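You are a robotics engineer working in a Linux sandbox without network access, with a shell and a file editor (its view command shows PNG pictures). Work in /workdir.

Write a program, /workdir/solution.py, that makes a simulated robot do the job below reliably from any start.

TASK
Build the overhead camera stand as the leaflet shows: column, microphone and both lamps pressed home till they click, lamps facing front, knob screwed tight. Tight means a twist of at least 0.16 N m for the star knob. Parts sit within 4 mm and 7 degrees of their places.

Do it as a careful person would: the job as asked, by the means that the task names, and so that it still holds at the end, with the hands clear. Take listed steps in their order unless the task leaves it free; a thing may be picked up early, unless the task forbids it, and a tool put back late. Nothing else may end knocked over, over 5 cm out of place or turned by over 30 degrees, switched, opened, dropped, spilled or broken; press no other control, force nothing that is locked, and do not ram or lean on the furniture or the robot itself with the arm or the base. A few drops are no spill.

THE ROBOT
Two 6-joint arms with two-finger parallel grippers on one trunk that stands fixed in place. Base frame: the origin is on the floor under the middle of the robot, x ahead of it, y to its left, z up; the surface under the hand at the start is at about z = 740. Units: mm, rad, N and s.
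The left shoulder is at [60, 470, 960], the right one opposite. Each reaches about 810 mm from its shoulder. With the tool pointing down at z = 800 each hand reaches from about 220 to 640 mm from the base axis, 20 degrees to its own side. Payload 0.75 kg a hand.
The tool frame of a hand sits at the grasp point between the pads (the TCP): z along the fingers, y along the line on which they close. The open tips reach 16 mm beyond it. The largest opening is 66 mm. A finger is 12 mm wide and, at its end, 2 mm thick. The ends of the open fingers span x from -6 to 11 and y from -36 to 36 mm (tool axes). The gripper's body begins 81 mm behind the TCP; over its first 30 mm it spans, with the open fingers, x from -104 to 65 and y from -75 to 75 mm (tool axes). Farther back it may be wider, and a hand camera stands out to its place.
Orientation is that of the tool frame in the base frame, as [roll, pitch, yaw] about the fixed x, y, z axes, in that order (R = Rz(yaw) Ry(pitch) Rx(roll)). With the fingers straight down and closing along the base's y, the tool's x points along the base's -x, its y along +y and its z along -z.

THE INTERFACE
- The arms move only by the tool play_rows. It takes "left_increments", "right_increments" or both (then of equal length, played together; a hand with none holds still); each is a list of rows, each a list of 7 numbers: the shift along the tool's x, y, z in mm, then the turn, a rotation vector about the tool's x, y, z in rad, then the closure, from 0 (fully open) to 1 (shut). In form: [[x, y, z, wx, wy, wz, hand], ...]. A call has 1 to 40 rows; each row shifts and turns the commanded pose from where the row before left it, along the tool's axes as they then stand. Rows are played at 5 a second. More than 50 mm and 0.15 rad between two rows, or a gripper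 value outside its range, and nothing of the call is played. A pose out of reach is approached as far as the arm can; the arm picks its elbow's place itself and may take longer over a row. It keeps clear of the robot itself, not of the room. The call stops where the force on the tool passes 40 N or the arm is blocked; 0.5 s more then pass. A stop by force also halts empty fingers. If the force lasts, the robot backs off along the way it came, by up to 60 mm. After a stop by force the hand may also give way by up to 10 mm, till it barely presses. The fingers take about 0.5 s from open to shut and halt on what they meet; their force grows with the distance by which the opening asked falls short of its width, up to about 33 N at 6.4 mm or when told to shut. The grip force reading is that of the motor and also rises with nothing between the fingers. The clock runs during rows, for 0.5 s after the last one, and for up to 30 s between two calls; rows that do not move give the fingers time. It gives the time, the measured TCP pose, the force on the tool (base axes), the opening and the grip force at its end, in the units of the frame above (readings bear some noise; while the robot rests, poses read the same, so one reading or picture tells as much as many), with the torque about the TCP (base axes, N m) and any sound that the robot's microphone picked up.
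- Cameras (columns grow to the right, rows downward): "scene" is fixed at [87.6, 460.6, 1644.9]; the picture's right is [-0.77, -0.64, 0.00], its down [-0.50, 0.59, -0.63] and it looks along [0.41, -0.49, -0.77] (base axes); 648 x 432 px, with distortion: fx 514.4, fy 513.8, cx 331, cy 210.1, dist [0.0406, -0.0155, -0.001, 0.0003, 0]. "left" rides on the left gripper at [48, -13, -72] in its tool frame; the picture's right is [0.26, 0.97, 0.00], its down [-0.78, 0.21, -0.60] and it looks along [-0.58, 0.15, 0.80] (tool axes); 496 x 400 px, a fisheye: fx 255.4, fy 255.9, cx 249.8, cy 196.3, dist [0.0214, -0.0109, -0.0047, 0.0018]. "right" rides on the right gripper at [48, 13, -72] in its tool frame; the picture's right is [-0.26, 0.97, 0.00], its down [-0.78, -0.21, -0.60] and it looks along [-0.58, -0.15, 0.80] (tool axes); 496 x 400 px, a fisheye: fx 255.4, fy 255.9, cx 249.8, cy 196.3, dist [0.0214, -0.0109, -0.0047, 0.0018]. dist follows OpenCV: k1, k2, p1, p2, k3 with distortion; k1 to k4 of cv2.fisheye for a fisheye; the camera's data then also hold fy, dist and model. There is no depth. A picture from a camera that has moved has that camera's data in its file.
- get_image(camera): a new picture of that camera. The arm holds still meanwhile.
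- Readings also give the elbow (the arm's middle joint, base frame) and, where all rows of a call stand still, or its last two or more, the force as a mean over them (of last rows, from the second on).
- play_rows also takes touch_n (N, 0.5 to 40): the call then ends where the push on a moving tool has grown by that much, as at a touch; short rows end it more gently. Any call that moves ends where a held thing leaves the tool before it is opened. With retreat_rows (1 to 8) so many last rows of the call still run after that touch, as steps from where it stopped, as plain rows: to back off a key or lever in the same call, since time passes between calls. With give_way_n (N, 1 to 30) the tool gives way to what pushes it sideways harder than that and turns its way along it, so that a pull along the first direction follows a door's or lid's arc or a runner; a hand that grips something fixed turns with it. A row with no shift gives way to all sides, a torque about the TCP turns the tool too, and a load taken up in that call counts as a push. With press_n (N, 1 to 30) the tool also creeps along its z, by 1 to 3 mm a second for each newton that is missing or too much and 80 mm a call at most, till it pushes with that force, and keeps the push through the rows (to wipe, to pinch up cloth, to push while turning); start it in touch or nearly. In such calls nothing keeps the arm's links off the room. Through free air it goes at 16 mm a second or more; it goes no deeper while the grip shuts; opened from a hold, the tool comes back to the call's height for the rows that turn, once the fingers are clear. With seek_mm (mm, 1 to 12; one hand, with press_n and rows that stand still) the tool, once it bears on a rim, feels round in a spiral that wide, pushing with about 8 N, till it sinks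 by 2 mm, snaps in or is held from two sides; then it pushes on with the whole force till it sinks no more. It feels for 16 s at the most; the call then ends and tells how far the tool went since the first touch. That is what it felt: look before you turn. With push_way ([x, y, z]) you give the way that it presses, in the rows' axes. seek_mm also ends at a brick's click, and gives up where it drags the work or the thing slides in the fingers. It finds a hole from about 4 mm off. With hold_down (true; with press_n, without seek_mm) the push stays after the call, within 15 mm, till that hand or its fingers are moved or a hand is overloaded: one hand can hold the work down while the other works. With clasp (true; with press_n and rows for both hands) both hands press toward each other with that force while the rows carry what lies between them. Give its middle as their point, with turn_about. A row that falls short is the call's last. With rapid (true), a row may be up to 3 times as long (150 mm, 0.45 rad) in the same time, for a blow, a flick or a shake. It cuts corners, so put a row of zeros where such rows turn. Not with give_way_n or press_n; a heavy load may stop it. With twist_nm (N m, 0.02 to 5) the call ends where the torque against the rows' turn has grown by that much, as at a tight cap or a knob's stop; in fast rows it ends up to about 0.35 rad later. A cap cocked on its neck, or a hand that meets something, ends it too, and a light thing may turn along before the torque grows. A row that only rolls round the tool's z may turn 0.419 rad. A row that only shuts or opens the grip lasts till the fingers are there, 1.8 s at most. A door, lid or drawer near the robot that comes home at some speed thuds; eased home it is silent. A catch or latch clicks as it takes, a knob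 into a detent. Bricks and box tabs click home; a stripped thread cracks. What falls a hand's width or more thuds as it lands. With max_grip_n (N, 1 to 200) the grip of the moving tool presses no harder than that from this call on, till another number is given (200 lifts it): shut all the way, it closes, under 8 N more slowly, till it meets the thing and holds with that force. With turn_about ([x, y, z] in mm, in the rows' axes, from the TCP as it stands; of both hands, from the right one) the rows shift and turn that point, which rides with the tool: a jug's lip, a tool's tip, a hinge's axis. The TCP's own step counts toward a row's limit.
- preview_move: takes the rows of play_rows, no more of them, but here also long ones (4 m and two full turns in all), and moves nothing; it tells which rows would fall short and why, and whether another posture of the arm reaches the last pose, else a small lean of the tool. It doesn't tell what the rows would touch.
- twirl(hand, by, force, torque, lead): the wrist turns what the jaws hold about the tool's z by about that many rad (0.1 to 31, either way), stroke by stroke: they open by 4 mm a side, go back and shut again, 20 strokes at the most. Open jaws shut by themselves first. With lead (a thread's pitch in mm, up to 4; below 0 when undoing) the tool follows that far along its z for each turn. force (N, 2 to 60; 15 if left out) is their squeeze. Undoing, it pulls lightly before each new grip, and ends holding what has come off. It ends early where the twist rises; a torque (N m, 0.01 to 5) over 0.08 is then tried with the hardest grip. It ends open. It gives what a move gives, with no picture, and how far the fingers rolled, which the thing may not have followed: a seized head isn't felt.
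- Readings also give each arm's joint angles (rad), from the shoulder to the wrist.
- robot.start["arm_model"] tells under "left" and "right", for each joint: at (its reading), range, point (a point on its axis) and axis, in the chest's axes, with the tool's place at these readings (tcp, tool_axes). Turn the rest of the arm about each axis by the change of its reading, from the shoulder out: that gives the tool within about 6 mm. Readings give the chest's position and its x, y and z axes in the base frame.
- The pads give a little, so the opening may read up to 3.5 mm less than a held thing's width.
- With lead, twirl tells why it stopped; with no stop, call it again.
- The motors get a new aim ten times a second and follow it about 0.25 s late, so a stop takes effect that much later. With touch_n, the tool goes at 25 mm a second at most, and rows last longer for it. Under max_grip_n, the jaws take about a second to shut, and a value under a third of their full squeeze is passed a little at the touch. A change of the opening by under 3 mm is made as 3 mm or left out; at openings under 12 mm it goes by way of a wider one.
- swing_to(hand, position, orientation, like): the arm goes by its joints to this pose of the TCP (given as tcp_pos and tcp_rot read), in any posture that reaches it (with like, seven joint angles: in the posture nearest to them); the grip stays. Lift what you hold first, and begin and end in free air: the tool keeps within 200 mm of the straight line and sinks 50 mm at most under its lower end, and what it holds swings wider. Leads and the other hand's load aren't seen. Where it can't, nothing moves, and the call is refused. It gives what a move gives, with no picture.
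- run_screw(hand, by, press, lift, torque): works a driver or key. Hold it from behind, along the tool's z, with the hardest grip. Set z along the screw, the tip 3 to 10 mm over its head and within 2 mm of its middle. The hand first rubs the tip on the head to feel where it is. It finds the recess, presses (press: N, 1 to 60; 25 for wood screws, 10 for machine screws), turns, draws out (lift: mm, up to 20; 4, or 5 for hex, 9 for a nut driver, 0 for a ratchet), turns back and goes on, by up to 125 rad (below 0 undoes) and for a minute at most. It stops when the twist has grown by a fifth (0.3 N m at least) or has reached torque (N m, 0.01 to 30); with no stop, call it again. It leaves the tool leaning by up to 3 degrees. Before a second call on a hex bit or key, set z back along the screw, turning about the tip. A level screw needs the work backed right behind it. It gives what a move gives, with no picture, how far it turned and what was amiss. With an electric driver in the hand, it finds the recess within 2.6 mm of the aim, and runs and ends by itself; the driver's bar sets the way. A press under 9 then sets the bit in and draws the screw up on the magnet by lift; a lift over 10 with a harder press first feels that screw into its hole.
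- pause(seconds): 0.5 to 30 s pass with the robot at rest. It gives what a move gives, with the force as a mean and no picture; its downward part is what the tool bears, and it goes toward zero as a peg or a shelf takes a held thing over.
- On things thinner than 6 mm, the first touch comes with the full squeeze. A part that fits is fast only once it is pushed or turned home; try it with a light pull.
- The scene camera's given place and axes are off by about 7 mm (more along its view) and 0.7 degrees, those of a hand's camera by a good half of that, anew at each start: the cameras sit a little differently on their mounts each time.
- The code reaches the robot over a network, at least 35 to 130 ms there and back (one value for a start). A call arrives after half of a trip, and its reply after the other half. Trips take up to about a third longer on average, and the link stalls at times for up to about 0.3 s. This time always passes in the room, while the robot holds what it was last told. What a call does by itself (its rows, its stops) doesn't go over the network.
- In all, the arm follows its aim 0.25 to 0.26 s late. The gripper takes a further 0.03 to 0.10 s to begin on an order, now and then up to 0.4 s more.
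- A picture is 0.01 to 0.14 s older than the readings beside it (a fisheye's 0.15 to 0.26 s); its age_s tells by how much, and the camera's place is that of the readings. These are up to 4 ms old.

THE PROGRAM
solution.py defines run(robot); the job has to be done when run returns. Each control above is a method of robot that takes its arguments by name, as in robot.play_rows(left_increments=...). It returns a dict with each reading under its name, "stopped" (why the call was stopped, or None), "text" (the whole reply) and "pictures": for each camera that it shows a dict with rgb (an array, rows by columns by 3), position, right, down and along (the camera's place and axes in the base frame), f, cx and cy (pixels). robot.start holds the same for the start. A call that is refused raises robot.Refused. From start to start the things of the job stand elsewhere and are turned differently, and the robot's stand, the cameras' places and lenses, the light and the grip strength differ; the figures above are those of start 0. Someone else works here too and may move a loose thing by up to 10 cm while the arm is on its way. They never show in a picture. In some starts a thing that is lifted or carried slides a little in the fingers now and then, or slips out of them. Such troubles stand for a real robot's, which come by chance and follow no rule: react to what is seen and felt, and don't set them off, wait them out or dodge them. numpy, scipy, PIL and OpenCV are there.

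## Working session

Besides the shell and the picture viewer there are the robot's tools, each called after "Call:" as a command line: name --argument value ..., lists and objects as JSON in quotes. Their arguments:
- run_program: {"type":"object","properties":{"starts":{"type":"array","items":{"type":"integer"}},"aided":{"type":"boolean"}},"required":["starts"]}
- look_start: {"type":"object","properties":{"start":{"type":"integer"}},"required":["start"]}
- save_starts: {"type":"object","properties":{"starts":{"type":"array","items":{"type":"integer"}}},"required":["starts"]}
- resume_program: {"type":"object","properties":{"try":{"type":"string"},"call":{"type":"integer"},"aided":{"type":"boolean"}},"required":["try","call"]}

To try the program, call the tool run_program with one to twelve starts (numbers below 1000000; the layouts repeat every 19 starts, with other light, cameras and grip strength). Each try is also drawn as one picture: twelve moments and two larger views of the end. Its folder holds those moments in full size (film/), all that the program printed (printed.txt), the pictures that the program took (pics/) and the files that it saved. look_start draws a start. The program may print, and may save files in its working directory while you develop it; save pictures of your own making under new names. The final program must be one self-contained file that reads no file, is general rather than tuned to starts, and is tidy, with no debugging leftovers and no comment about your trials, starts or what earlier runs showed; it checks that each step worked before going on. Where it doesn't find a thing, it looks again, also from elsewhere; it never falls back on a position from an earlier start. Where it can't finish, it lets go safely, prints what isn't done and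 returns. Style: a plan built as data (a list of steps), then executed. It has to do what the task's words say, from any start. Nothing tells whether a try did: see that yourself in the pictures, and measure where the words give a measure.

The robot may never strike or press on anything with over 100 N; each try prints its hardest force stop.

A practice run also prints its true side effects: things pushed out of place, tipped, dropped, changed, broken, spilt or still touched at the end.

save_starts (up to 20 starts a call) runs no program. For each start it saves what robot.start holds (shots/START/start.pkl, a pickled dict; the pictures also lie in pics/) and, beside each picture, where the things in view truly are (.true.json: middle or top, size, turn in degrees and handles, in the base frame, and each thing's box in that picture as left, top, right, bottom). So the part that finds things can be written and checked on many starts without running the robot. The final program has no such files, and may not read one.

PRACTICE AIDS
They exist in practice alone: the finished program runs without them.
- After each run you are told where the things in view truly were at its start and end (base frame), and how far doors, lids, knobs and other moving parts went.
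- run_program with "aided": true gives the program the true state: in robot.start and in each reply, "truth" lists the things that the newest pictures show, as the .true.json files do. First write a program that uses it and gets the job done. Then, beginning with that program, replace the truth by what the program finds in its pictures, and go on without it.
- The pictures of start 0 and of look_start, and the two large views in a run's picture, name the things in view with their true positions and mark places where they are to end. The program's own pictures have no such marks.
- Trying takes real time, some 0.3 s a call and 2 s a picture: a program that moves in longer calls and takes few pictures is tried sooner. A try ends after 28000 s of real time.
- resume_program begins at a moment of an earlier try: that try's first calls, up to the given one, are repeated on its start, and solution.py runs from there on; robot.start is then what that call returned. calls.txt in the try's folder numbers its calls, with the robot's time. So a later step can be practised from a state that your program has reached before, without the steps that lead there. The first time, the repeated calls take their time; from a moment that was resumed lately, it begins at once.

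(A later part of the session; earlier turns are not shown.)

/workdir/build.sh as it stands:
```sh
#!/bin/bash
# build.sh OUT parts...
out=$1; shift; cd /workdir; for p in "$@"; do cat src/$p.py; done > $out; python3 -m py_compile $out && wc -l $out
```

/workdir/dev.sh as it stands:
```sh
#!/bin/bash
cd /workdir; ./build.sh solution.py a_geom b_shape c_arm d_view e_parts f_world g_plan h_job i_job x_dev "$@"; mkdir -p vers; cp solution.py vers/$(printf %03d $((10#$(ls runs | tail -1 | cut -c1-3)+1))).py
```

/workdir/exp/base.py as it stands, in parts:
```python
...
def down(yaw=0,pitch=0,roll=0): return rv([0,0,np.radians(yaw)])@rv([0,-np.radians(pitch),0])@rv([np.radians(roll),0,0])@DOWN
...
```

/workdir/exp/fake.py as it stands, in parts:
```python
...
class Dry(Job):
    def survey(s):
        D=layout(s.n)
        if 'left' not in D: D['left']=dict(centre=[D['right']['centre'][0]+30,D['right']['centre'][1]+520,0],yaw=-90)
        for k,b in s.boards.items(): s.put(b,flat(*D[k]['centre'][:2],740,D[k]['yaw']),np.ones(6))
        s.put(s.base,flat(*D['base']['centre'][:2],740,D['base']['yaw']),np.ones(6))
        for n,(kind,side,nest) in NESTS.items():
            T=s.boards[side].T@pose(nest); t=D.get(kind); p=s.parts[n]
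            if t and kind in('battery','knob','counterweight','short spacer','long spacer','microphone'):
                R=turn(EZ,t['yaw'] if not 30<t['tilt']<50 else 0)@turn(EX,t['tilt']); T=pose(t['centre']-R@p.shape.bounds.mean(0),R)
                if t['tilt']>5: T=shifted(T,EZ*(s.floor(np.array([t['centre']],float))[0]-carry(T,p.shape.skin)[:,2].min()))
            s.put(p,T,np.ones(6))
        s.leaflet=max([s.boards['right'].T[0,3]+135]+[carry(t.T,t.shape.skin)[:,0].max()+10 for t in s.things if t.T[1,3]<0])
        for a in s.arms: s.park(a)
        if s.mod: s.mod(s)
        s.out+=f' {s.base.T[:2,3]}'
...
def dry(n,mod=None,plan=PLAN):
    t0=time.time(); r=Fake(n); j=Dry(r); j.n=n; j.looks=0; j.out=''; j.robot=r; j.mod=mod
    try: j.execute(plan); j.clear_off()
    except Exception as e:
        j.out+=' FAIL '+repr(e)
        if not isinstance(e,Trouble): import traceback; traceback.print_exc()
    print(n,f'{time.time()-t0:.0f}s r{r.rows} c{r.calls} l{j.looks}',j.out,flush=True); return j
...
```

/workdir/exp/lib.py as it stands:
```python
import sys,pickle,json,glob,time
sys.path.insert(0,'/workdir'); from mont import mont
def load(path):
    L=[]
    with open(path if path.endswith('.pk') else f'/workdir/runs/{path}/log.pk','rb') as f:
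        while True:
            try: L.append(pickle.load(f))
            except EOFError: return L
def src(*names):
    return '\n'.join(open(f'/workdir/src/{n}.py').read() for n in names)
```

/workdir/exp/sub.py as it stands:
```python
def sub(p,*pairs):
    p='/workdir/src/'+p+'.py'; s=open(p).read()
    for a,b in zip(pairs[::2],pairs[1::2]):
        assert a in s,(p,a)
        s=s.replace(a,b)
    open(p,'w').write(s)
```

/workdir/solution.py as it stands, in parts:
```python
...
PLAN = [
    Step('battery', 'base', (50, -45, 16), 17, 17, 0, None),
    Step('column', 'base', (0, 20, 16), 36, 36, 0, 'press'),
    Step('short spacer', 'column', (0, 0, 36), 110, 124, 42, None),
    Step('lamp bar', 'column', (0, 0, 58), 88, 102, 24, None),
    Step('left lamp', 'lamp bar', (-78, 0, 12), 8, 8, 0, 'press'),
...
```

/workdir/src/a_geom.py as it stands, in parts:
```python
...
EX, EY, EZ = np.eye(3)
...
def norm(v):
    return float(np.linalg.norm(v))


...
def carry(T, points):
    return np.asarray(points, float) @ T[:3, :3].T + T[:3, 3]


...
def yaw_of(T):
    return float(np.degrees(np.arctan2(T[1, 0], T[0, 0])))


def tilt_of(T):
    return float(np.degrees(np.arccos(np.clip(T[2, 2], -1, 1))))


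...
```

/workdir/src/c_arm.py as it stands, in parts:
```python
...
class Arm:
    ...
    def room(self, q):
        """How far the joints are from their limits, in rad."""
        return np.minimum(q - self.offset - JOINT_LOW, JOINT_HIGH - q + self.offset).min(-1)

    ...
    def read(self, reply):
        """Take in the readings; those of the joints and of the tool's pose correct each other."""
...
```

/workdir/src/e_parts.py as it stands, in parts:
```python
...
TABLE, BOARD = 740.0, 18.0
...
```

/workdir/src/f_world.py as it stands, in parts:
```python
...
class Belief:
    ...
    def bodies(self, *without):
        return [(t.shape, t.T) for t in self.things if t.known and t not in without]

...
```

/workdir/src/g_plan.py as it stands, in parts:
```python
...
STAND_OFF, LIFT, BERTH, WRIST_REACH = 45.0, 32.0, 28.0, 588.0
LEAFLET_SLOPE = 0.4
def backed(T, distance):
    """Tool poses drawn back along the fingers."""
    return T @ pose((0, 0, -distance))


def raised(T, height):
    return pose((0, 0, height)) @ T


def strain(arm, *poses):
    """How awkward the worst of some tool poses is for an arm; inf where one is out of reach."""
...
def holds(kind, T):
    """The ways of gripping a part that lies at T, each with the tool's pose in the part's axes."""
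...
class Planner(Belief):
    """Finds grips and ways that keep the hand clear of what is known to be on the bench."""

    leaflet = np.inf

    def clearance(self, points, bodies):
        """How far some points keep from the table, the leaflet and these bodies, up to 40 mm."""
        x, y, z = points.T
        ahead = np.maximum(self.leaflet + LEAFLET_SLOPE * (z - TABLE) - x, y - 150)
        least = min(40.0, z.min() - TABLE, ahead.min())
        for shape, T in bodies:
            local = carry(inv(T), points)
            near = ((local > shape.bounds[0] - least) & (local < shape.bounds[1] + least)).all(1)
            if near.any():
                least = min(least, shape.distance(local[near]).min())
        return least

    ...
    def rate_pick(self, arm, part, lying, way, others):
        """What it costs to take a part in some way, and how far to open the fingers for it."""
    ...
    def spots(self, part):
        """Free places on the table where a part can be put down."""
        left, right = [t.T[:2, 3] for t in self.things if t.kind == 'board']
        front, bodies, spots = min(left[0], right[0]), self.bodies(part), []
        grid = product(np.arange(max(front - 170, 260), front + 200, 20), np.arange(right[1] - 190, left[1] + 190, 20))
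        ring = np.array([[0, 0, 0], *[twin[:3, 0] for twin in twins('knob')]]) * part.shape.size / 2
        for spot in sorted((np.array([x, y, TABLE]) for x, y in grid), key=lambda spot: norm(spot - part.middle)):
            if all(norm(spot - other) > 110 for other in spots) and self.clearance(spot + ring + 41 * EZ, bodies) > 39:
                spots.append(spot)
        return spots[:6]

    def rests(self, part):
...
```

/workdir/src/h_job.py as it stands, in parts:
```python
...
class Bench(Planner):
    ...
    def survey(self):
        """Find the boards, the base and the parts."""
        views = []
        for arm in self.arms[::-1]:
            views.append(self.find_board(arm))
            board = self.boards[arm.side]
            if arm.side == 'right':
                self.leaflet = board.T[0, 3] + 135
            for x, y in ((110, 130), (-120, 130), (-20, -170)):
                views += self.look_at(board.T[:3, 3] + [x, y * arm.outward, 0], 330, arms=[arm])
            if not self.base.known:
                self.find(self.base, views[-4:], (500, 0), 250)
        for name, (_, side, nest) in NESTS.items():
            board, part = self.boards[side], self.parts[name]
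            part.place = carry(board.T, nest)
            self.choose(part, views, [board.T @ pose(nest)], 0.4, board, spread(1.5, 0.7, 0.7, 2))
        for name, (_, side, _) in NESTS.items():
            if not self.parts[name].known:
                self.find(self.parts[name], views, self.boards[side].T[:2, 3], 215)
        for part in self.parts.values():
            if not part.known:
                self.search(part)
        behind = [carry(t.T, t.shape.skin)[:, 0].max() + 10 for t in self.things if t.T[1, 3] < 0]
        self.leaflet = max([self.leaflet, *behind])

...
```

```bash
cd /workdir/exp && cat > dbg2.py <<'EOF'
from fake import *
j=dry(2,plan=PLAN[:5])
p=j.parts['short spacer']; print(p.T[:3,3], [ (k,b.T[:3,3],yaw_of(b.T)) for k,b in j.boards.items()], j.base.T[:3,3])
others=j.bodies(p)
for way in holds(p.kind,p.T):
    T=p.T@way.tool
    for arm in j.arms:
        c=strain(arm,T,raised(T,LIFT),backed(T,STAND_OFF))
        if np.isfinite(c):
            rooms={t.name:round(j.room(arm,way.width+9,[backed(T,d) for d in (0,15,30,45)],[(t.shape,t.T)]),1) for t in j.things if t is not p}
            print(arm.side,way.centre,round(180-tilt_of(T)),T[:3,1].round(1),round(float(c),1),{k:v for k,v in rooms.items() if v<8}, j.rate_pick(arm,p,p.T,way,others))
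EOF
python3 dbg2.py 2>&1 | head -60
```

```text
2 7s r516 c55 l19  [441. -59.] ba:R0(8,8)->[361.3 -65.6] c0.6 ba:R0(0,0) co:L1(24,24)
[549. 130. 758.] [('left', array([453., 185., 740.]), -80.0), ('right', array([ 415., -320.,  740.]), -90.0)] [361.3 -65.6 740. ]
left [ 0  0 12] 64 [-0.2  1.   0. ] 3.0 {'left board': np.float64(-10.2), 'right board': np.float64(1.4), 'base': np.float64(1.4), 'boom': np.float64(1.4), 'lamp bar': np.float64(-8.4), 'camera': np.float64(1.4), 'column': np.float64(1.4), 'left lamp': np.float64(1.4), 'right lamp': np.float64(1.4), 'battery': np.float64(1.4), 'knob': np.float64(1.4), 'counterweight': np.float64(1.4), 'long spacer': np.float64(1.4), 'microphone': np.float64(1.4)} (inf, 38.6)
left [ 0  0 12] 56 [-0.2  1.   0. ] 2.3 {'left board': np.float64(-0.5), 'right board': np.float64(0.8), 'base': np.float64(0.8), 'boom': np.float64(0.8), 'lamp bar': np.float64(-5.7), 'camera': np.float64(0.8), 'column': np.float64(0.8), 'left lamp': np.float64(0.8), 'right lamp': np.float64(0.8), 'battery': np.float64(0.8), 'knob': np.float64(0.8), 'counterweight': np.float64(0.8), 'long spacer': np.float64(0.8), 'microphone': np.float64(0.8)} (inf, 38.6)
left [ 0  0 12] 48 [-0.2  1.   0. ] 1.6 {'left board': np.float64(0.3), 'right board': np.float64(0.3), 'base': np.float64(0.3), 'boom': np.float64(0.3), 'lamp bar': np.float64(-3.8), 'camera': np.float64(0.3), 'column': np.float64(0.3), 'left lamp': np.float64(0.3), 'right lamp': np.float64(0.3), 'battery': np.float64(0.3), 'knob': np.float64(0.3), 'counterweight': np.float64(0.3), 'long spacer': np.float64(0.3), 'microphone': np.float64(0.3)} (inf, 38.6)
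left [ 0  0 12] 40 [-0.2  1.   0. ] 1.1 {'left board': np.float64(-0.0), 'right board': np.float64(-0.0), 'base': np.float64(-0.0), 'boom': np.float64(-0.0), 'lamp bar': np.float64(-0.0), 'camera': np.float64(-0.0), 'column': np.float64(-0.0), 'left lamp': np.float64(-0.0), 'right lamp': np.float64(-0.0), 'battery': np.float64(-0.0), 'knob': np.float64(-0.0), 'counterweight': np.float64(-0.0), 'long spacer': np.float64(-0.0), 'microphone': np.float64(-0.0)} (inf, 38.6)
left [ 0  0 12] 32 [-0.2  1.   0. ] 0.7 {'left board': np.float64(-0.2), 'right board': np.float64(-0.2), 'base': np.float64(-0.2), 'boom': np.float64(-0.2), 'lamp bar': np.float64(-0.2), 'camera': np.float64(-0.2), 'column': np.float64(-0.2), 'left lamp': np.float64(-0.2), 'right lamp': np.float64(-0.2), 'battery': np.float64(-0.2), 'knob': np.float64(-0.2), 'counterweight': np.float64(-0.2), 'long spacer': np.float64(-0.2), 'microphone': np.float64(-0.2)} (inf, 38.6)
left [ 0  0 12] 24 [-0.2  1.   0. ] 0.5 {'left board': np.float64(-0.1), 'right board': np.float64(-0.1), 'base': np.float64(-0.1), 'boom': np.float64(-0.1), 'lamp bar': np.float64(-0.1), 'camera': np.float64(-0.1), 'column': np.float64(-0.1), 'left lamp': np.float64(-0.1), 'right lamp': np.float64(-0.1), 'battery': np.float64(-0.1), 'knob': np.float64(-0.1), 'counterweight': np.float64(-0.1), 'long spacer': np.float64(-0.1), 'microphone': np.float64(-0.1)} (inf, 38.6)
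left [ 0  0 12] 16 [-0.2  1.   0. ] 0.5 {'left board': np.float64(-17.1), 'right board': np.float64(-17.1), 'base': np.float64(-17.1), 'boom': np.float64(-17.1), 'lamp bar': np.float64(-17.1), 'camera': np.float64(-17.1), 'column': np.float64(-17.1), 'left lamp': np.float64(-17.1), 'right lamp': np.float64(-17.1), 'battery': np.float64(-17.1), 'knob': np.float64(-17.1), 'counterweight': np.float64(-17.1), 'long spacer': np.float64(-17.1), 'microphone': np.float64(-17.1)} (inf, 38.6)
left [ 0  0 12] 8 [-0.2  1.   0. ] 0.8 {'left board': np.float64(-32.7), 'right board': np.float64(-32.7), 'base': np.float64(-32.7), 'boom': np.float64(-32.7), 'lamp bar': np.float64(-32.7), 'camera': np.float64(-32.7), 'column': np.float64(-32.7), 'left lamp': np.float64(-32.7), 'right lamp': np.float64(-32.7), 'battery': np.float64(-32.7), 'knob': np.float64(-32.7), 'counterweight': np.float64(-32.7), 'long spacer': np.float64(-32.7), 'microphone': np.float64(-32.7)} (inf, 38.6)
left [ 0  0 12] 8 [ 0.2 -1.   0. ] 1.2 {'left board': np.float64(-6.9), 'right board': np.float64(-6.9), 'base': np.float64(-6.9), 'boom': np.float64(-6.9), 'lamp bar': np.float64(-6.9), 'camera': np.float64(-6.9), 'column': np.float64(-6.9), 'left lamp': np.float64(-6.9), 'right lamp': np.float64(-6.9), 'battery': np.float64(-6.9), 'knob': np.float64(-6.9), 'counterweight': np.float64(-6.9), 'long spacer': np.float64(-6.9), 'microphone': np.float64(-6.9)} (inf, 38.6)
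left [ 0  0 12] 16 [ 0.2 -1.   0. ] 1.0 {'left board': np.float64(0.1), 'right board': np.float64(0.1), 'base': np.float64(0.1), 'boom': np.float64(0.1), 'lamp bar': np.float64(0.1), 'camera': np.float64(0.1), 'column': np.float64(0.1), 'left lamp': np.float64(0.1), 'right lamp': np.float64(0.1), 'battery': np.float64(0.1), 'knob': np.float64(0.1), 'counterweight': np.float64(0.1), 'long spacer': np.float64(0.1), 'microphone': np.float64(0.1)} (inf, 38.6)
left [ 0  0 12] 24 [ 0.2 -1.   0. ] 1.1 {'left board': np.float64(-0.1), 'right board': np.float64(-0.1), 'base': np.float64(-0.1), 'boom': np.float64(-0.1), 'lamp bar': np.float64(-0.1), 'camera': np.float64(-0.1), 'column': np.float64(-0.1), 'left lamp': np.float64(-0.1), 'right lamp': np.float64(-0.1), 'battery': np.float64(-0.1), 'knob': np.float64(-0.1), 'counterweight': np.float64(-0.1), 'long spacer': np.float64(-0.1), 'microphone': np.float64(-0.1)} (inf, 38.6)
left [ 0  0 12] 32 [ 0.2 -1.   0. ] 1.3 {'left board': np.float64(-0.2), 'right board': np.float64(-0.2), 'base': np.float64(-0.2), 'boom': np.float64(-0.2), 'lamp bar': np.float64(-0.2), 'camera': np.float64(-0.2), 'column': np.float64(-0.2), 'left lamp': np.float64(-0.2), 'right lamp': np.float64(-0.2), 'battery': np.float64(-0.2), 'knob': np.float64(-0.2), 'counterweight': np.float64(-0.2), 'long spacer': np.float64(-0.2), 'microphone': np.float64(-0.2)} (inf, 38.6)
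left [ 0  0 12] 40 [ 0.2 -1.   0. ] 1.6 {'left board': np.float64(-0.0), 'right board': np.float64(-0.0), 'base': np.float64(-0.0), 'boom': np.float64(-0.0), 'lamp bar': np.float64(-0.0), 'camera': np.float64(-0.0), 'column': np.float64(-0.0), 'left lamp': np.float64(-0.0), 'right lamp': np.float64(-8.6), 'battery': np.float64(-0.0), 'knob': np.float64(-0.0), 'counterweight': np.float64(-0.0), 'long spacer': np.float64(-0.0), 'microphone': np.float64(-0.0)} (inf, 38.6)
left [ 0  0 12] 48 [ 0.2 -1.   0. ] 2.0 {'left board': np.float64(-2.3), 'right board': np.float64(0.3), 'base': np.float64(0.3), 'boom': np.float64(0.3), 'lamp bar': np.float64(-0.2), 'camera': np.float64(0.3), 'column': np.float64(0.3), 'left lamp': np.float64(0.3), 'right lamp': np.float64(-14.0), 'battery': np.float64(0.3), 'knob': np.float64(0.3), 'counterweight': np.float64(0.3), 'long spacer': np.float64(0.3), 'microphone': np.float64(0.3)} (inf, 38.6)
left [ 0  0 12] 56 [ 0.2 -1.   0. ] 2.6 {'left board': np.float64(-10.9), 'right board': np.float64(-4.7), 'base': np.float64(-4.7), 'boom': np.float64(-4.7), 'lamp bar': np.float64(-4.8), 'camera': np.float64(-4.7), 'column': np.float64(-4.7), 'left lamp': np.float64(-4.7), 'right lamp': np.float64(-16.2), 'battery': np.float64(-4.7), 'knob': np.float64(-4.7), 'counterweight': np.float64(-4.7), 'long spacer': np.float64(-4.7), 'microphone': np.float64(-4.7)} (inf, 38.6)
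left [ 0  0 12] 64 [ 0.2 -1.   0. ] 3.3 {'left board': np.float64(-24.5), 'right board': np.float64(-24.5), 'base': np.float64(-24.5), 'boom': np.float64(-24.5), 'lamp bar': np.float64(-24.5), 'camera': np.float64(-24.5), 'column': np.float64(-24.5), 'left lamp': np.float64(-24.5), 'right lamp': np.float64(-24.5), 'battery': np.float64(-24.5), 'knob': np.float64(-24.5), 'counterweight': np.float64(-24.5), 'long spacer': np.float64(-24.5), 'microphone': np.float64(-24.5)} (inf, 38.6)
left [ 0  0 12] 8 [-1.  -0.2  0. ] 1.2 {'left board': np.float64(-17.7), 'right board': np.float64(-17.7), 'base': np.float64(-17.7), 'boom': np.float64(-17.7), 'lamp bar': np.float64(-17.7), 'camera': np.float64(-17.7), 'column': np.float64(-17.7), 'left lamp': np.float64(-17.7), 'right lamp': np.float64(-17.7), 'battery': np.float64(-17.7), 'knob': np.float64(-17.7), 'counterweight': np.float64(-17.7), 'long spacer': np.float64(-17.7), 'microphone': np.float64(-17.7)} (inf, 38.6)
left [ 0  0 12] 16 [-1.  -0.2  0. ] 1.0 {'left board': np.float64(-14.2), 'right board': np.float64(-14.2), 'base': np.float64(-14.2), 'boom': np.float64(-14.2), 'lamp bar': np.float64(-14.2), 'camera': np.float64(-14.2), 'column': np.float64(-14.2), 'left lamp': np.float64(-14.2), 'right lamp': np.float64(-14.2), 'battery': np.float64(-14.2), 'knob': np.float64(-14.2), 'counterweight': np.float64(-14.2), 'long spacer': np.float64(-14.2), 'microphone': np.float64(-14.2)} (inf, 38.6)
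left [ 0  0 12] 24 [-1.  -0.2  0. ] 1.1 {'left board': np.float64(-11.2), 'right board': np.float64(-11.2), 'base': np.float64(-11.2), 'boom': np.float64(-11.2), 'lamp bar': np.float64(-11.2), 'camera': np.float64(-11.2), 'column': np.float64(-11.2), 'left lamp': np.float64(-11.2), 'right lamp': np.float64(-11.2), 'battery': np.float64(-11.2), 'knob': np.float64(-11.2), 'counterweight': np.float64(-11.2), 'long spacer': np.float64(-11.2), 'microphone': np.float64(-11.2)} (inf, 38.6)
left [ 0  0 12] 32 [-1.  -0.2  0. ] 1.3 {'left board': np.float64(-11.6), 'right board': np.float64(-11.6), 'base': np.float64(-11.6), 'boom': np.float64(-11.6), 'lamp bar': np.float64(-11.6), 'camera': np.float64(-11.6), 'column': np.float64(-11.6), 'left lamp': np.float64(-11.6), 'right lamp': np.float64(-11.6), 'battery': np.float64(-11.6), 'knob': np.float64(-11.6), 'counterweight': np.float64(-11.6), 'long spacer': np.float64(-11.6), 'microphone': np.float64(-11.6)} (inf, 38.6)
left [ 0  0 12] 40 [-1.  -0.2  0. ] 1.6 {'left board': np.float64(-11.9), 'right board': np.float64(-11.9), 'base': np.float64(-11.9), 'boom': np.float64(-11.9), 'lamp bar': np.float64(-11.9), 'camera': np.float64(-11.9), 'column': np.float64(-11.9), 'left lamp': np.float64(-11.9), 'right lamp': np.float64(-11.9), 'battery': np.float64(-11.9), 'knob': np.float64(-11.9), 'counterweight': np.float64(-11.9), 'long spacer': np.float64(-11.9), 'microphone': np.float64(-11.9)} (inf, 38.6)
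left [ 0  0 12] 48 [-1.  -0.2  0. ] 2.1 {'left board': np.float64(-12.3), 'right board': np.float64(-12.3), 'base': np.float64(-12.3), 'boom': np.float64(-12.3), 'lamp bar': np.float64(-12.3), 'camera': np.float64(-12.3), 'column': np.float64(-12.3), 'left lamp': np.float64(-12.3), 'right lamp': np.float64(-12.3), 'battery': np.float64(-12.3), 'knob': np.float64(-12.3), 'counterweight': np.float64(-12.3), 'long spacer': np.float64(-12.3), 'microphone': np.float64(-12.3)} (inf, 38.6)
left [ 0  0 12] 56 [-1.  -0.2  0. ] 2.6 {'left board': np.float64(-12.6), 'right board': np.float64(-12.6), 'base': np.float64(-12.6), 'boom': np.float64(-12.6), 'lamp bar': np.float64(-12.6), 'camera': np.float64(-12.6), 'column': np.float64(-12.6), 'left lamp': np.float64(-12.6), 'right lamp': np.float64(-12.6), 'battery': np.float64(-12.6), 'knob': np.float64(-12.6), 'counterweight': np.float64(-12.6), 'long spacer': np.float64(-12.6), 'microphone': np.float64(-12.6)} (inf, 38.6)
left [ 0  0 12] 64 [-1.  -0.2  0. ] 3.3 {'left board': np.float64(-24.5), 'right board': np.float64(-24.5), 'base': np.float64(-24.5), 'boom': np.float64(-24.5), 'lamp bar': np.float64(-24.5), 'camera': np.float64(-24.5), 'column': np.float64(-24.5), 'left lamp': np.float64(-24.5), 'right lamp': np.float64(-24.5), 'battery': np.float64(-24.5), 'knob': np.float64(-24.5), 'counterweight': np.float64(-24.5), 'long spacer': np.float64(-24.5), 'microphone': np.float64(-24.5)} (inf, 38.6)
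left [ 0  0 12] 64 [1.  0.2 0. ] 3.0 {'left board': np.float64(-12.7), 'right board': np.float64(-12.7), 'base': np.float64(-12.7), 'boom': np.float64(-12.7), 'lamp bar': np.float64(-12.7), 'camera': np.float64(-12.7), 'column': np.float64(-12.7), 'left lamp': np.float64(-12.7), 'right lamp': np.float64(-12.7), 'battery': np.float64(-12.7), 'knob': np.float64(-12.7), 'counterweight': np.float64(-12.7), 'long spacer': np.float64(-12.7), 'microphone': np.float64(-12.7)} (inf, 38.6)
left [ 0  0 12] 56 [1.  0.2 0. ] 2.3 {'left board': np.float64(-12.5), 'right board': np.float64(-12.5), 'base': np.float64(-12.5), 'boom': np.float64(-12.5), 'lamp bar': np.float64(-12.5), 'camera': np.float64(-12.5), 'column': np.float64(-12.5), 'left lamp': np.float64(-12.5), 'right lamp': np.float64(-12.5), 'battery': np.float64(-12.5), 'knob': np.float64(-12.5), 'counterweight': np.float64(-12.5), 'long spacer': np.float64(-12.5), 'microphone': np.float64(-12.5)} (inf, 38.6)
left [ 0  0 12] 48 [1.  0.2 0. ] 1.6 {'left board': np.float64(-12.2), 'right board': np.float64(-12.2), 'base': np.float64(-12.2), 'boom': np.float64(-12.2), 'lamp bar': np.float64(-12.2), 'camera': np.float64(-12.2), 'column': np.float64(-12.2), 'left lamp': np.float64(-12.2), 'right lamp': np.float64(-12.2), 'battery': np.float64(-12.2), 'knob': np.float64(-12.2), 'counterweight': np.float64(-12.2), 'long spacer': np.float64(-12.2), 'microphone': np.float64(-12.2)} (inf, 38.6)
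left [ 0  0 12] 40 [1.  0.2 0. ] 1.1 {'left board': np.float64(-11.9), 'right board': np.float64(-11.9), 'base': np.float64(-11.9), 'boom': np.float64(-11.9), 'lamp bar': np.float64(-11.9), 'camera': np.float64(-11.9), 'column': np.float64(-11.9), 'left lamp': np.float64(-11.9), 'right lamp': np.float64(-11.9), 'battery': np.float64(-11.9), 'knob': np.float64(-11.9), 'counterweight': np.float64(-11.9), 'long spacer': np.float64(-11.9), 'microphone': np.float64(-11.9)} (inf, 38.6)
left [ 0  0 12] 32 [1.  0.2 0. ] 0.8 {'left board': np.float64(-11.5), 'right board': np.float64(-11.5), 'base': np.float64(-11.5), 'boom': np.float64(-11.5), 'lamp bar': np.float64(-11.5), 'camera': np.float64(-11.5), 'column': np.float64(-11.5), 'left lamp': np.float64(-11.5), 'right lamp': np.float64(-11.5), 'battery': np.float64(-11.5), 'knob': np.float64(-11.5), 'counterweight': np.float64(-11.5), 'long spacer': np.float64(-11.5), 'microphone': np.float64(-11.5)} (inf, 38.6)
left [ 0  0 12] 24 [1.  0.2 0. ] 0.5 {'left board': np.float64(-12.5), 'right board': np.float64(-12.5), 'base': np.float64(-12.5), 'boom': np.float64(-12.5), 'lamp bar': np.float64(-12.5), 'camera': np.float64(-12.5), 'column': np.float64(-12.5), 'left lamp': np.float64(-12.5), 'right lamp': np.float64(-12.5), 'battery': np.float64(-12.5), 'knob': np.float64(-12.5), 'counterweight': np.float64(-12.5), 'long spacer': np.float64(-12.5), 'microphone': np.float64(-12.5)} (inf, 38.6)
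left [ 0  0 12] 16 [1.  0.2 0. ] 0.5 {'left board': np.float64(-18.7), 'right board': np.float64(-18.7), 'base': np.float64(-18.7), 'boom': np.float64(-18.7), 'lamp bar': np.float64(-18.7), 'camera': np.float64(-18.7), 'column': np.float64(-18.7), 'left lamp': np.float64(-18.7), 'right lamp': np.float64(-18.7), 'battery': np.float64(-18.7), 'knob': np.float64(-18.7), 'counterweight': np.float64(-18.7), 'long spacer': np.float64(-18.7), 'microphone': np.float64(-18.7)} (inf, 38.6)
left [ 0  0 12] 8 [1.  0.2 0. ] 0.8 {'left board': np.float64(-30.1), 'right board': np.float64(-30.1), 'base': np.float64(-30.1), 'boom': np.float64(-30.1), 'lamp bar': np.float64(-30.1), 'camera': np.float64(-30.1), 'column': np.float64(-30.1), 'left lamp': np.float64(-30.1), 'right lamp': np.float64(-30.1), 'battery': np.float64(-30.1), 'knob': np.float64(-30.1), 'counterweight': np.float64(-30.1), 'long spacer': np.float64(-30.1), 'microphone': np.float64(-30.1)} (inf, 38.6)
left [ 0  0 15] 64 [-0.2  1.   0. ] 3.0 {'left board': np.float64(-10.8), 'right board': np.float64(2.6), 'base': np.float64(2.6), 'boom': np.float64(2.6), 'lamp bar': np.float64(-6.6), 'camera': np.float64(2.6), 'column': np.float64(2.6), 'left lamp': np.float64(2.6), 'right lamp': np.float64(2.6), 'battery': np.float64(2.6), 'knob': np.float64(2.6), 'counterweight': np.float64(2.6), 'long spacer': np.float64(2.6), 'microphone': np.float64(2.6)} (inf, 38.6)
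left [ 0  0 15] 56 [-0.2  1.   0. ] 2.2 {'left board': np.float64(2.0), 'right board': np.float64(2.0), 'base': np.float64(2.0), 'boom': np.float64(2.0), 'lamp bar': np.float64(-8.0), 'camera': np.float64(2.0), 'column': np.float64(2.0), 'left lamp': np.float64(2.0), 'right lamp': np.float64(2.0), 'battery': np.float64(2.0), 'knob': np.float64(2.0), 'counterweight': np.float64(2.0), 'long spacer': np.float64(2.0), 'microphone': np.float64(2.0)} (inf, 38.6)
left [ 0  0 15] 48 [-0.2  1.   0. ] 1.6 {'left board': np.float64(1.5), 'right board': np.float64(1.5), 'base': np.float64(1.5), 'boom': np.float64(1.5), 'lamp bar': np.float64(-3.8), 'camera': np.float64(1.5), 'column': np.float64(1.5), 'left lamp': np.float64(1.5), 'right lamp': np.float64(1.5), 'battery': np.float64(1.5), 'knob': np.float64(1.5), 'counterweight': np.float64(1.5), 'long spacer': np.float64(1.5), 'microphone': np.float64(1.5)} (inf, 38.6)
left [ 0  0 15] 40 [-0.2  1.   0. ] 1.1 {'left board': np.float64(1.2), 'right board': np.float64(1.2), 'base': np.float64(1.2), 'boom': np.float64(1.2), 'lamp bar': np.float64(1.2), 'camera': np.float64(1.2), 'column': np.float64(1.2), 'left lamp': np.float64(1.2), 'right lamp': np.float64(1.2), 'battery': np.float64(1.2), 'knob': np.float64(1.2), 'counterweight': np.float64(1.2), 'long spacer': np.float64(1.2), 'microphone': np.float64(1.2)} (inf, 38.6)
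left [ 0  0 15] 32 [-0.2  1.   0. ] 0.7 {'left board': np.float64(1.0), 'right board': np.float64(1.0), 'base': np.float64(1.0), 'boom': np.float64(1.0), 'lamp bar': np.float64(1.0), 'camera': np.float64(1.0), 'column': np.float64(1.0), 'left lamp': np.float64(1.0), 'right lamp': np.float64(1.0), 'battery': np.float64(1.0), 'knob': np.float64(1.0), 'counterweight': np.float64(1.0), 'long spacer': np.float64(1.0), 'microphone': np.float64(1.0)} (inf, 38.6)
left [ 0  0 15] 24 [-0.2  1.   0. ] 0.5 {'left board': np.float64(1.1), 'right board': np.float64(1.1), 'base': np.float64(1.1), 'boom': np.float64(1.1), 'lamp bar': np.float64(1.1), 'camera': np.float64(1.1), 'column': np.float64(1.1), 'left lamp': np.float64(1.1), 'right lamp': np.float64(1.1), 'battery': np.float64(1.1), 'knob': np.float64(1.1), 'counterweight': np.float64(1.1), 'long spacer': np.float64(1.1), 'microphone': np.float64(1.1)} (inf, 38.6)
left [ 0  0 15] 16 [-0.2  1.   0. ] 0.4 {'left board': np.float64(-15.9), 'right board': np.float64(-15.9), 'base': np.float64(-15.9), 'boom': np.float64(-15.9), 'lamp bar': np.float64(-15.9), 'camera': np.float64(-15.9), 'column': np.float64(-15.9), 'left lamp': np.float64(-15.9), 'right lamp': np.float64(-15.9), 'battery': np.float64(-15.9), 'knob': np.float64(-15.9), 'counterweight': np.float64(-15.9), 'long spacer': np.float64(-15.9), 'microphone': np.float64(-15.9)} (inf, 38.6)
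left [ 0  0 15] 8 [-0.2  1.   0. ] 0.8 {'left board': np.float64(-32.7), 'right board': np.float64(-32.7), 'base': np.float64(-32.7), 'boom': np.float64(-32.7), 'lamp bar': np.float64(-32.7), 'camera': np.float64(-32.7), 'column': np.float64(-32.7), 'left lamp': np.float64(-32.7), 'right lamp': np.float64(-32.7), 'battery': np.float64(-32.7), 'knob': np.float64(-32.7), 'counterweight': np.float64(-32.7), 'long spacer': np.float64(-32.7), 'microphone': np.float64(-32.7)} (inf, 38.6)
left [ 0  0 15] 8 [ 0.2 -1.   0. ] 1.2 {'left board': np.float64(-5.7), 'right board': np.float64(-5.7), 'base': np.float64(-5.7), 'boom': np.float64(-5.7), 'lamp bar': np.float64(-5.7), 'camera': np.float64(-5.7), 'column': np.float64(-5.7), 'left lamp': np.float64(-5.7), 'right lamp': np.float64(-5.7), 'battery': np.float64(-5.7), 'knob': np.float64(-5.7), 'counterweight': np.float64(-5.7), 'long spacer': np.float64(-5.7), 'microphone': np.float64(-5.7)} (inf, 38.6)
left [ 0  0 15] 16 [ 0.2 -1.   0. ] 1.0 {'left board': np.float64(1.3), 'right board': np.float64(1.3), 'base': np.float64(1.3), 'boom': np.float64(1.3), 'lamp bar': np.float64(1.3), 'camera': np.float64(1.3), 'column': np.float64(1.3), 'left lamp': np.float64(1.3), 'right lamp': np.float64(1.3), 'battery': np.float64(1.3), 'knob': np.float64(1.3), 'counterweight': np.float64(1.3), 'long spacer': np.float64(1.3), 'microphone': np.float64(1.3)} (inf, 38.6)
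left [ 0  0 15] 24 [ 0.2 -1.   0. ] 1.1 {'left board': np.float64(1.1), 'right board': np.float64(1.1), 'base': np.float64(1.1), 'boom': np.float64(1.1), 'lamp bar': np.float64(1.1), 'camera': np.float64(1.1), 'column': np.float64(1.1), 'left lamp': np.float64(1.1), 'right lamp': np.float64(1.1), 'battery': np.float64(1.1), 'knob': np.float64(1.1), 'counterweight': np.float64(1.1), 'long spacer': np.float64(1.1), 'microphone': np.float64(1.1)} (inf, 38.6)
left [ 0  0 15] 32 [ 0.2 -1.   0. ] 1.3 {'left board': np.float64(1.0), 'right board': np.float64(1.0), 'base': np.float64(1.0), 'boom': np.float64(1.0), 'lamp bar': np.float64(1.0), 'camera': np.float64(1.0), 'column': np.float64(1.0), 'left lamp': np.float64(1.0), 'right lamp': np.float64(1.0), 'battery': np.float64(1.0), 'knob': np.float64(1.0), 'counterweight': np.float64(1.0), 'long spacer': np.float64(1.0), 'microphone': np.float64(1.0)} (inf, 38.6)
left [ 0  0 15] 40 [ 0.2 -1.   0. ] 1.6 {'left board': np.float64(1.2), 'right board': np.float64(1.2), 'base': np.float64(1.2), 'boom': np.float64(1.2), 'lamp bar': np.float64(1.2), 'camera': np.float64(1.2), 'column': np.float64(1.2), 'left lamp': np.float64(1.2), 'right lamp': np.float64(-5.6), 'battery': np.float64(1.2), 'knob': np.float64(1.2), 'counterweight': np.float64(1.2), 'long spacer': np.float64(1.2), 'microphone': np.float64(1.2)} (inf, 38.6)
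left [ 0  0 15] 48 [ 0.2 -1.   0. ] 2.0 {'left board': np.float64(0.7), 'right board': np.float64(1.5), 'base': np.float64(1.5), 'boom': np.float64(1.5), 'lamp bar': np.float64(1.1), 'camera': np.float64(1.5), 'column': np.float64(1.5), 'left lamp': np.float64(1.5), 'right lamp': np.float64(-15.6), 'battery': np.float64(1.5), 'knob': np.float64(1.5), 'counterweight': np.float64(1.5), 'long spacer': np.float64(1.5), 'microphone': np.float64(1.5)} (inf, 38.6)
left [ 0  0 15] 56 [ 0.2 -1.   0. ] 2.6 {'left board': np.float64(-11.3), 'right board': np.float64(-1.7), 'base': np.float64(-1.7), 'boom': np.float64(-1.7), 'lamp bar': np.float64(-4.0), 'camera': np.float64(-1.7), 'column': np.float64(-1.7), 'left lamp': np.float64(-1.7), 'right lamp': np.float64(-16.2), 'battery': np.float64(-1.7), 'knob': np.float64(-1.7), 'counterweight': np.float64(-1.7), 'long spacer': np.float64(-1.7), 'microphone': np.float64(-1.7)} (inf, 38.6)
left [ 0  0 15] 64 [ 0.2 -1.   0. ] 3.3 {'left board': np.float64(-21.5), 'right board': np.float64(-21.5), 'base': np.float64(-21.5), 'boom': np.float64(-21.5), 'lamp bar': np.float64(-21.5), 'camera': np.float64(-21.5), 'column': np.float64(-21.5), 'left lamp': np.float64(-21.5), 'right lamp': np.float64(-21.5), 'battery': np.float64(-21.5), 'knob': np.float64(-21.5), 'counterweight': np.float64(-21.5), 'long spacer': np.float64(-21.5), 'microphone': np.float64(-21.5)} (inf, 38.6)
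left [ 0  0 15] 8 [-1.  -0.2  0. ] 1.2 {'left board': np.float64(-17.7), 'right board': np.float64(-17.7), 'base': np.float64(-17.7), 'boom': np.float64(-17.7), 'lamp bar': np.float64(-17.7), 'camera': np.float64(-17.7), 'column': np.float64(-17.7), 'left lamp': np.float64(-17.7), 'right lamp': np.float64(-17.7), 'battery': np.float64(-17.7), 'knob': np.float64(-17.7), 'counterweight': np.float64(-17.7), 'long spacer': np.float64(-17.7), 'microphone': np.float64(-17.7)} (inf, 38.6)
left [ 0  0 15] 16 [-1.  -0.2  0. ] 1.0 {'left board': np.float64(-13.0), 'right board': np.float64(-13.0), 'base': np.float64(-13.0), 'boom': np.float64(-13.0), 'lamp bar': np.float64(-13.0), 'camera': np.float64(-13.0), 'column': np.float64(-13.0), 'left lamp': np.float64(-13.0), 'right lamp': np.float64(-13.0), 'battery': np.float64(-13.0), 'knob': np.float64(-13.0), 'counterweight': np.float64(-13.0), 'long spacer': np.float64(-13.0), 'microphone': np.float64(-13.0)} (inf, 38.6)
left [ 0  0 15] 24 [-1.  -0.2  0. ] 1.1 {'left board': np.float64(-10.0), 'right board': np.float64(-10.0), 'base': np.float64(-10.0), 'boom': np.float64(-10.0), 'lamp bar': np.float64(-10.0), 'camera': np.float64(-10.0), 'column': np.float64(-10.0), 'left lamp': np.float64(-10.0), 'right lamp': np.float64(-10.0), 'battery': np.float64(-10.0), 'knob': np.float64(-10.0), 'counterweight': np.float64(-10.0), 'long spacer': np.float64(-10.0), 'microphone': np.float64(-10.0)} (inf, 38.6)
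left [ 0  0 15] 32 [-1.  -0.2  0. ] 1.3 {'left board': np.float64(-10.4), 'right board': np.float64(-10.4), 'base': np.float64(-10.4), 'boom': np.float64(-10.4), 'lamp bar': np.float64(-10.4), 'camera': np.float64(-10.4), 'column': np.float64(-10.4), 'left lamp': np.float64(-10.4), 'right lamp': np.float64(-10.4), 'battery': np.float64(-10.4), 'knob': np.float64(-10.4), 'counterweight': np.float64(-10.4), 'long spacer': np.float64(-10.4), 'microphone': np.float64(-10.4)} (inf, 38.6)
left [ 0  0 15] 40 [-1.  -0.2  0. ] 1.6 {'left board': np.float64(-10.7), 'right board': np.float64(-10.7), 'base': np.float64(-10.7), 'boom': np.float64(-10.7), 'lamp bar': np.float64(-10.7), 'camera': np.float64(-10.7), 'column': np.float64(-10.7), 'left lamp': np.float64(-10.7), 'right lamp': np.float64(-10.7), 'battery': np.float64(-10.7), 'knob': np.float64(-10.7), 'counterweight': np.float64(-10.7), 'long spacer': np.float64(-10.7), 'microphone': np.float64(-10.7)} (inf, 38.6)
left [ 0  0 15] 48 [-1.  -0.2  0. ] 2.0 {'left board': np.float64(-11.1), 'right board': np.float64(-11.1), 'base': np.float64(-11.1), 'boom': np.float64(-11.1), 'lamp bar': np.float64(-11.1), 'camera': np.float64(-11.1), 'column': np.float64(-11.1), 'left lamp': np.float64(-11.1), 'right lamp': np.float64(-11.1), 'battery': np.float64(-11.1), 'knob': np.float64(-11.1), 'counterweight': np.float64(-11.1), 'long spacer': np.float64(-11.1), 'microphone': np.float64(-11.1)} (inf, 38.6)
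left [ 0  0 15] 56 [-1.  -0.2  0. ] 2.6 {'left board': np.float64(-11.4), 'right board': np.float64(-11.4), 'base': np.float64(-11.4), 'boom': np.float64(-11.4), 'lamp bar': np.float64(-11.4), 'camera': np.float64(-11.4), 'column': np.float64(-11.4), 'left lamp': np.float64(-11.4), 'right lamp': np.float64(-11.4), 'battery': np.float64(-11.4), 'knob': np.float64(-11.4), 'counterweight': np.float64(-11.4), 'long spacer': np.float64(-11.4), 'microphone': np.float64(-11.4)} (inf, 38.6)
left [ 0  0 15] 64 [-1.  -0.2  0. ] 3.3 {'left board': np.float64(-21.5), 'right board': np.float64(-21.5), 'base': np.float64(-21.5), 'boom': np.float64(-21.5), 'lamp bar': np.float64(-21.5), 'camera': np.float64(-21.5), 'column': np.float64(-21.5), 'left lamp': np.float64(-21.5), 'right lamp': np.float64(-21.5), 'battery': np.float64(-21.5), 'knob': np.float64(-21.5), 'counterweight': np.float64(-21.5), 'long spacer': np.float64(-21.5), 'microphone': np.float64(-21.5)} (inf, 38.6)
left [ 0  0 15] 64 [1.  0.2 0. ] 3.0 {'left board': np.float64(-11.5), 'right board': np.float64(-11.5), 'base': np.float64(-11.5), 'boom': np.float64(-11.5), 'lamp bar': np.float64(-11.5), 'camera': np.float64(-11.5), 'column': np.float64(-11.5), 'left lamp': np.float64(-11.5), 'right lamp': np.float64(-11.5), 'battery': np.float64(-11.5), 'knob': np.float64(-11.5), 'counterweight': np.float64(-11.5), 'long spacer': np.float64(-11.5), 'microphone': np.float64(-11.5)} (inf, 38.6)
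left [ 0  0 15] 56 [1.  0.2 0. ] 2.2 {'left board': np.float64(-11.3), 'right board': np.float64(-11.3), 'base': np.float64(-11.3), 'boom': np.float64(-11.3), 'lamp bar': np.float64(-11.3), 'camera': np.float64(-11.3), 'column': np.float64(-11.3), 'left lamp': np.float64(-11.3), 'right lamp': np.float64(-11.3), 'battery': np.float64(-11.3), 'knob': np.float64(-11.3), 'counterweight': np.float64(-11.3), 'long spacer': np.float64(-11.3), 'microphone': np.float64(-11.3)} (inf, 38.6)
```

```bash
cd /workdir/exp && cat > dbg3.py <<'EOF'
from fake import *
names=set()
for s in range(19):
    L=[t for f in glob.glob(f'/workdir/shots/{s}/**/*.true.json',recursive=True) for j in [json.load(open(f))] for t in (j if isinstance(j,list) else j.get('things',j.get('truth')))]
    D={t['name']:t for t in L}; names|=set(D)
    lf=[t for n,t in D.items() if 'leaf' in n or 'card' in n or 'sheet' in n]
    rb=D.get('boom parts board'); lb=D.get('column parts board')
    print(s,[(np.round(t['centre']).tolist(),t.get('size'),t.get('yaw'),t.get('tilt')) for t in lf],rb and np.round(rb['centre'][:2]),lb and np.round(lb['centre'][:2]))
print(names)
EOF
python3 dbg3.py 2>&1 | cut -c1-250
```

```text
0 [([721.0, -365.0, 873.0], [420.0, 193.0, 265.0], -91.0, 0)] [ 465. -270.] [497. 244.]
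1 [] [ 526. -270.] None
2 [] [ 415. -320.] [453. 185.]
3 [] [ 465. -220.] [465. 280.]
4 [([775.0, -346.0, 873.0], [420.0, 193.0, 265.0], -71.0, 0)] [ 465. -320.] [476. 186.]
5 [([735.0, -282.0, 873.0], [420.0, 193.0, 265.0], -82.0, 0)] [ 415. -270.] [464. 235.]
6 [] [ 465. -320.] [493. 207.]
7 [([736.0, -398.0, 873.0], [420.0, 193.0, 265.0], -70.0, 0)] [ 415. -370.] [455. 139.]
8 [([744.0, -194.0, 873.0], [420.0, 193.0, 265.0], -98.0, 0)] [ 415. -220.] [456. 276.]
9 [([690.0, -227.0, 873.0], [420.0, 193.0, 265.0], -90.0, 0)] [ 415. -270.] [436. 240.]
10 [] [ 502. -270.] None
11 [] [ 415. -170.] [449. 371.]
12 [([692.0, -209.0, 873.0], [420.0, 193.0, 265.0], -90.0, 0)] [ 415. -170.] [425. 360.]
13 [] [ 415. -170.] [450. 369.]
14 [] [ 515. -270.] [558. 261.]
15 [] [ 465. -270.] [496. 250.]
16 [([760.0, -332.0, 873.0], [420.0, 193.0, 265.0], -93.0, 0)] [ 465. -370.] [492. 173.]
17 [] [ 415. -220.] [426. 309.]
18 [] [ 465. -220.] [465. 280.]
{'lamp bar', 'square column', 'camera stand base', 'long spacer', 'leaflet', 'boom parts board', 'counterweight', 'microphone', 'star knob', 'column parts board', 'battery pack', 'short spacer', 'little lamp', 'camera boom', 'small camera'}
```

View /workdir/shots/2/pics/000_scene.png

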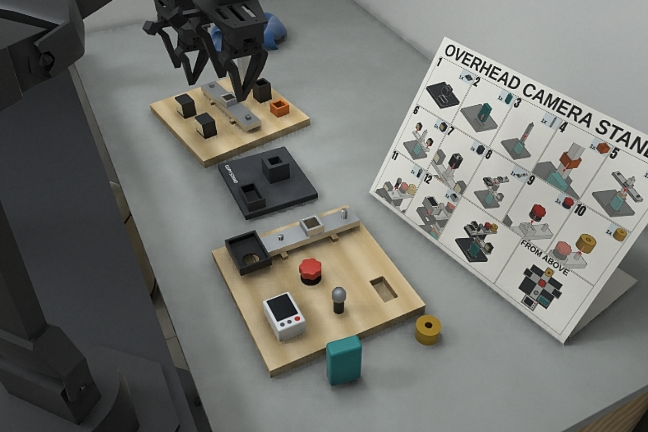

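```bash
cd /workdir/exp && python3 - <<'EOF'
from sub import sub
sub('g_plan',"    leaflet = np.inf\n","    leaflet = np.inf, -np.inf\n",
"np.maximum(self.leaflet + LEAFLET_SLOPE * (z - TABLE) - x, y - 150)","np.maximum(self.leaflet[0] + LEAFLET_SLOPE * (z - TABLE) - x, y - self.leaflet[1])")
sub('h_job',"self.leaflet = board.T[0, 3] + 135","self.leaflet = board.T[:2, 3] + [135, 320]",
"self.leaflet = max([self.leaflet, *behind])","self.leaflet[0] = max([self.leaflet[0], *behind])")
s=open('fake.py').read()
s=s.replace("s.leaflet=max([s.boards['right'].T[0,3]+135]+[carry(t.T,t.shape.skin)[:,0].max()+10 for t in s.things if t.T[1,3]<0])","s.leaflet=max([s.boards['right'].T[0,3]+135]+[carry(t.T,t.shape.skin)[:,0].max()+10 for t in s.things if t.T[1,3]<0]),s.boards['right'].T[1,3]+320")
open('fake.py','w').write(s)
EOF
export OMP_NUM_THREADS=1; (python3 fake.py 2 1 0 > /tmp/a.txt 2>&1 &  python3 fake.py 14 18 10 > /tmp/b.txt 2>&1; wait); cat /tmp/a.txt /tmp/b.txt | cut -c1-420
```

```text
2 47s r2621 c300 l107  [441. -59.] ba:R0(8,8)->[361.3 -65.6] c0.6 ba:R0(0,0) co:L1(24,24) shsp:L3(32,32)f6 laba:L3(32,32)w36 lela:L0(8,8) rila:L2(0,0)DETOUR rila:R1(16,16) losp:L2(32,32) bo:R1(0,0)w36 kn:R0(0,0) co:R1(16,16) mi:R0(0,0)w22 ca:R1(0,0)
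1 47s r2745 c319 l113  [544. -27.] ba:R4(16,16) ba:R2(32,32) ba:R0(16,16)->[401.2 -55.5] c9.4 ba:R1(0,0) co:L1(24,24) shsp:L3(32,32)f6 laba:L2(32,32)w36 lela:L0(8,8) rila:L4(16,16)DETOUR rila:R3(32,32) losp:L2(32,32) bo:R1(8,8)w36<3> kn:R0(8,8) co:R2(16,16) mi:R0(0,0)w22 ca:R1(0,0)
0 23s r2696 c309 l108  [531. -23.] ba:L2(40,40) ba:L1(24,24) ba:L0(16,16)->[359.2 -28.7] c2.8 ba:R0(0,0) co:L0(16,16) shsp:L3(16,16)f30 laba:L2(16,16)w36f18 lela:L0(0,0) rila:L7(-24,-24) losp:L0(16,16) bo:R1(8,8)w36 kn:R0(8,8) co:R1(16,16) mi:R0(0,0)w22 ca:R1(0,0)
14 22s r1096 c124 l45  [550. -35.] ba:R3(48,48) ba:R1(24,24)->[390.2 -41.1] c4.7 ba:R0(8,8) co:L1(24,24) shsp:L4(32,32)f6 laba:L3(32,32)w36 lela:L0(8,8) FAIL Trouble('the right lamp cannot be gripped')
18 29s r2829 c315 l108  [524.  15.] ba:R4(16,16) ba:R2(32,32) ba:L0(8,8)->[345.6  34.6] c0.0 ba:R7(-40,50) co:L0(0,0) shsp:L3(8,8)f30 laba:L1(0,0)w31f12 lela:L0(0,0) rila:L1(16,16) losp:L0(0,0) bo:R1(16,16)w31 kn:R0(16,16) co:R2(24,24) mi:R1(8,8)w22 ca:R2(8,8)
10 26s r2758 c312 l108  [548. -14.] ba:R2(40,40) ba:R1(32,32) ba:L0(8,8)->[392.   67.4] c2.0 ba:R0(16,16) co:L0(16,16) shsp:L3(32,32)f6 laba:L1(16,16)w31 lela:L0(0,0) rila:L0(8,8) losp:L1(16,16) bo:R2(32,32)w31 kn:R2(24,24) co:R5(-32,58) mi:R6(-24,61)w22<-1> ca:R3(24,24)
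```

```bash
cd /workdir/exp && python3 - <<'EOF'
from sub import sub
sub('g_plan','''        """Free places on the table where a part can be put down."""''','''        """Free places on the table where a part can be put down: some between the arms, some near the part."""''',
'''        for spot in sorted((np.array([x, y, TABLE]) for x, y in grid), key=lambda spot: norm(spot - part.middle)):
            if all(norm(spot - other) > 110 for other in spots) and self.clearance(spot + ring + 41 * EZ, bodies) > 39:
                spots.append(spot)
        return spots[:6]
''','''        free = [np.array([x, y, TABLE]) for x, y in grid if self.clearance(ring + (x, y, TABLE + 16), bodies) > 15.9]
        for ends in [[arm.shoulder for arm in self.arms]] * 3 + [[part.middle]] * 3:
            spots += sorted(free, key=lambda spot: max(norm(spot - end) for end in ends))[:1]
            free = [spot for spot in free if norm(spot - spots[-1]) > 70]
        return spots
''','* part.shape.size / 2\n        free','* (part.shape.size / 2 + 12)\n        free')
EOF
export OMP_NUM_THREADS=1; (python3 fake.py 14 4 > /tmp/a.txt 2>&1 &  python3 fake.py 2 16 > /tmp/b.txt 2>&1; wait); cat /tmp/a.txt /tmp/b.txt | cut -c1-420; cd ..; ./dev.sh; ls runs | tail -12; cat exp/lib.py
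```

```text
14 50s r2877 c317 l110  [550. -35.] ba:R3(48,48) ba:R1(24,24)->[390.2 -41.1] c4.7 ba:R0(8,8) co:L1(24,24) shsp:L4(32,32)f6 laba:L3(32,32)w36 lela:L0(8,8) rila:L5(8,8)DETOUR<-2> rila:R5(-40,-40) losp:L2(32,32) bo:R1(8,8)w31 kn:R0(8,8) co:R1(16,16) mi:R6(-32,53)w22 ca:R1(0,0)
4 48s r2716 c311 l110  [510. -80.] ba:R1(24,24) ba:R0(8,8)->[358.2 -61.9] c0.4 ba:R0(0,0) co:L1(24,24) shsp:L3(24,24)f24 laba:L2(24,24)w36f12 lela:L0(0,0) rila:L2(8,8)DETOUR rila:R1(8,8) losp:L1(24,24) bo:R1(0,0)w36 kn:R0(0,0) co:R2(-24,17) mi:R6(-40,45)w22 ca:R1(0,0)
2 54s r2626 c300 l107  [441. -59.] ba:R0(8,8)->[361.3 -65.6] c0.6 ba:R0(0,0) co:L1(24,24) shsp:L3(32,32)f6 laba:L3(32,32)w36 lela:L0(8,8) rila:L1(0,0)DETOUR rila:R0(8,8) losp:L2(32,32) bo:R1(0,0)w36 kn:R0(0,0) co:R1(16,16) mi:R0(0,0)w22 ca:R1(0,0)
16 53s r2705 c313 l110  [ 493. -111.] ba:R0(16,16) ba:R0(8,8)->[357.1 -61.7] c0.5 ba:R0(0,0) co:L1(24,24) shsp:L4(32,32)f6 laba:L2(32,32)w36 lela:L0(8,8) rila:L2(0,0)DETOUR rila:R1(16,16) losp:L2(32,32) bo:R1(0,0)w36 kn:R0(0,0) co:R1(8,8) mi:R6(-40,45)w22 ca:R1(0,0)
2279 solution.py
008_start28
008_start33
008_start4
008_start8
009_start1
010_start11
010_start15
010_start17
010_start9
011_start15
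012_start15
013_start15
import sys,pickle,json,glob,time
sys.path.insert(0,'/workdir'); from mont import mont
def load(path):
    L=[]
    with open(path if path.endswith('.pk') else f'/workdir/runs/{path}/log.pk','rb') as f:
        while True:
            try: L.append(pickle.load(f))
            except EOFError: return L
def src(*names):
    return '\n'.join(open(f'/workdir/src/{n}.py').read() for n in names)
```

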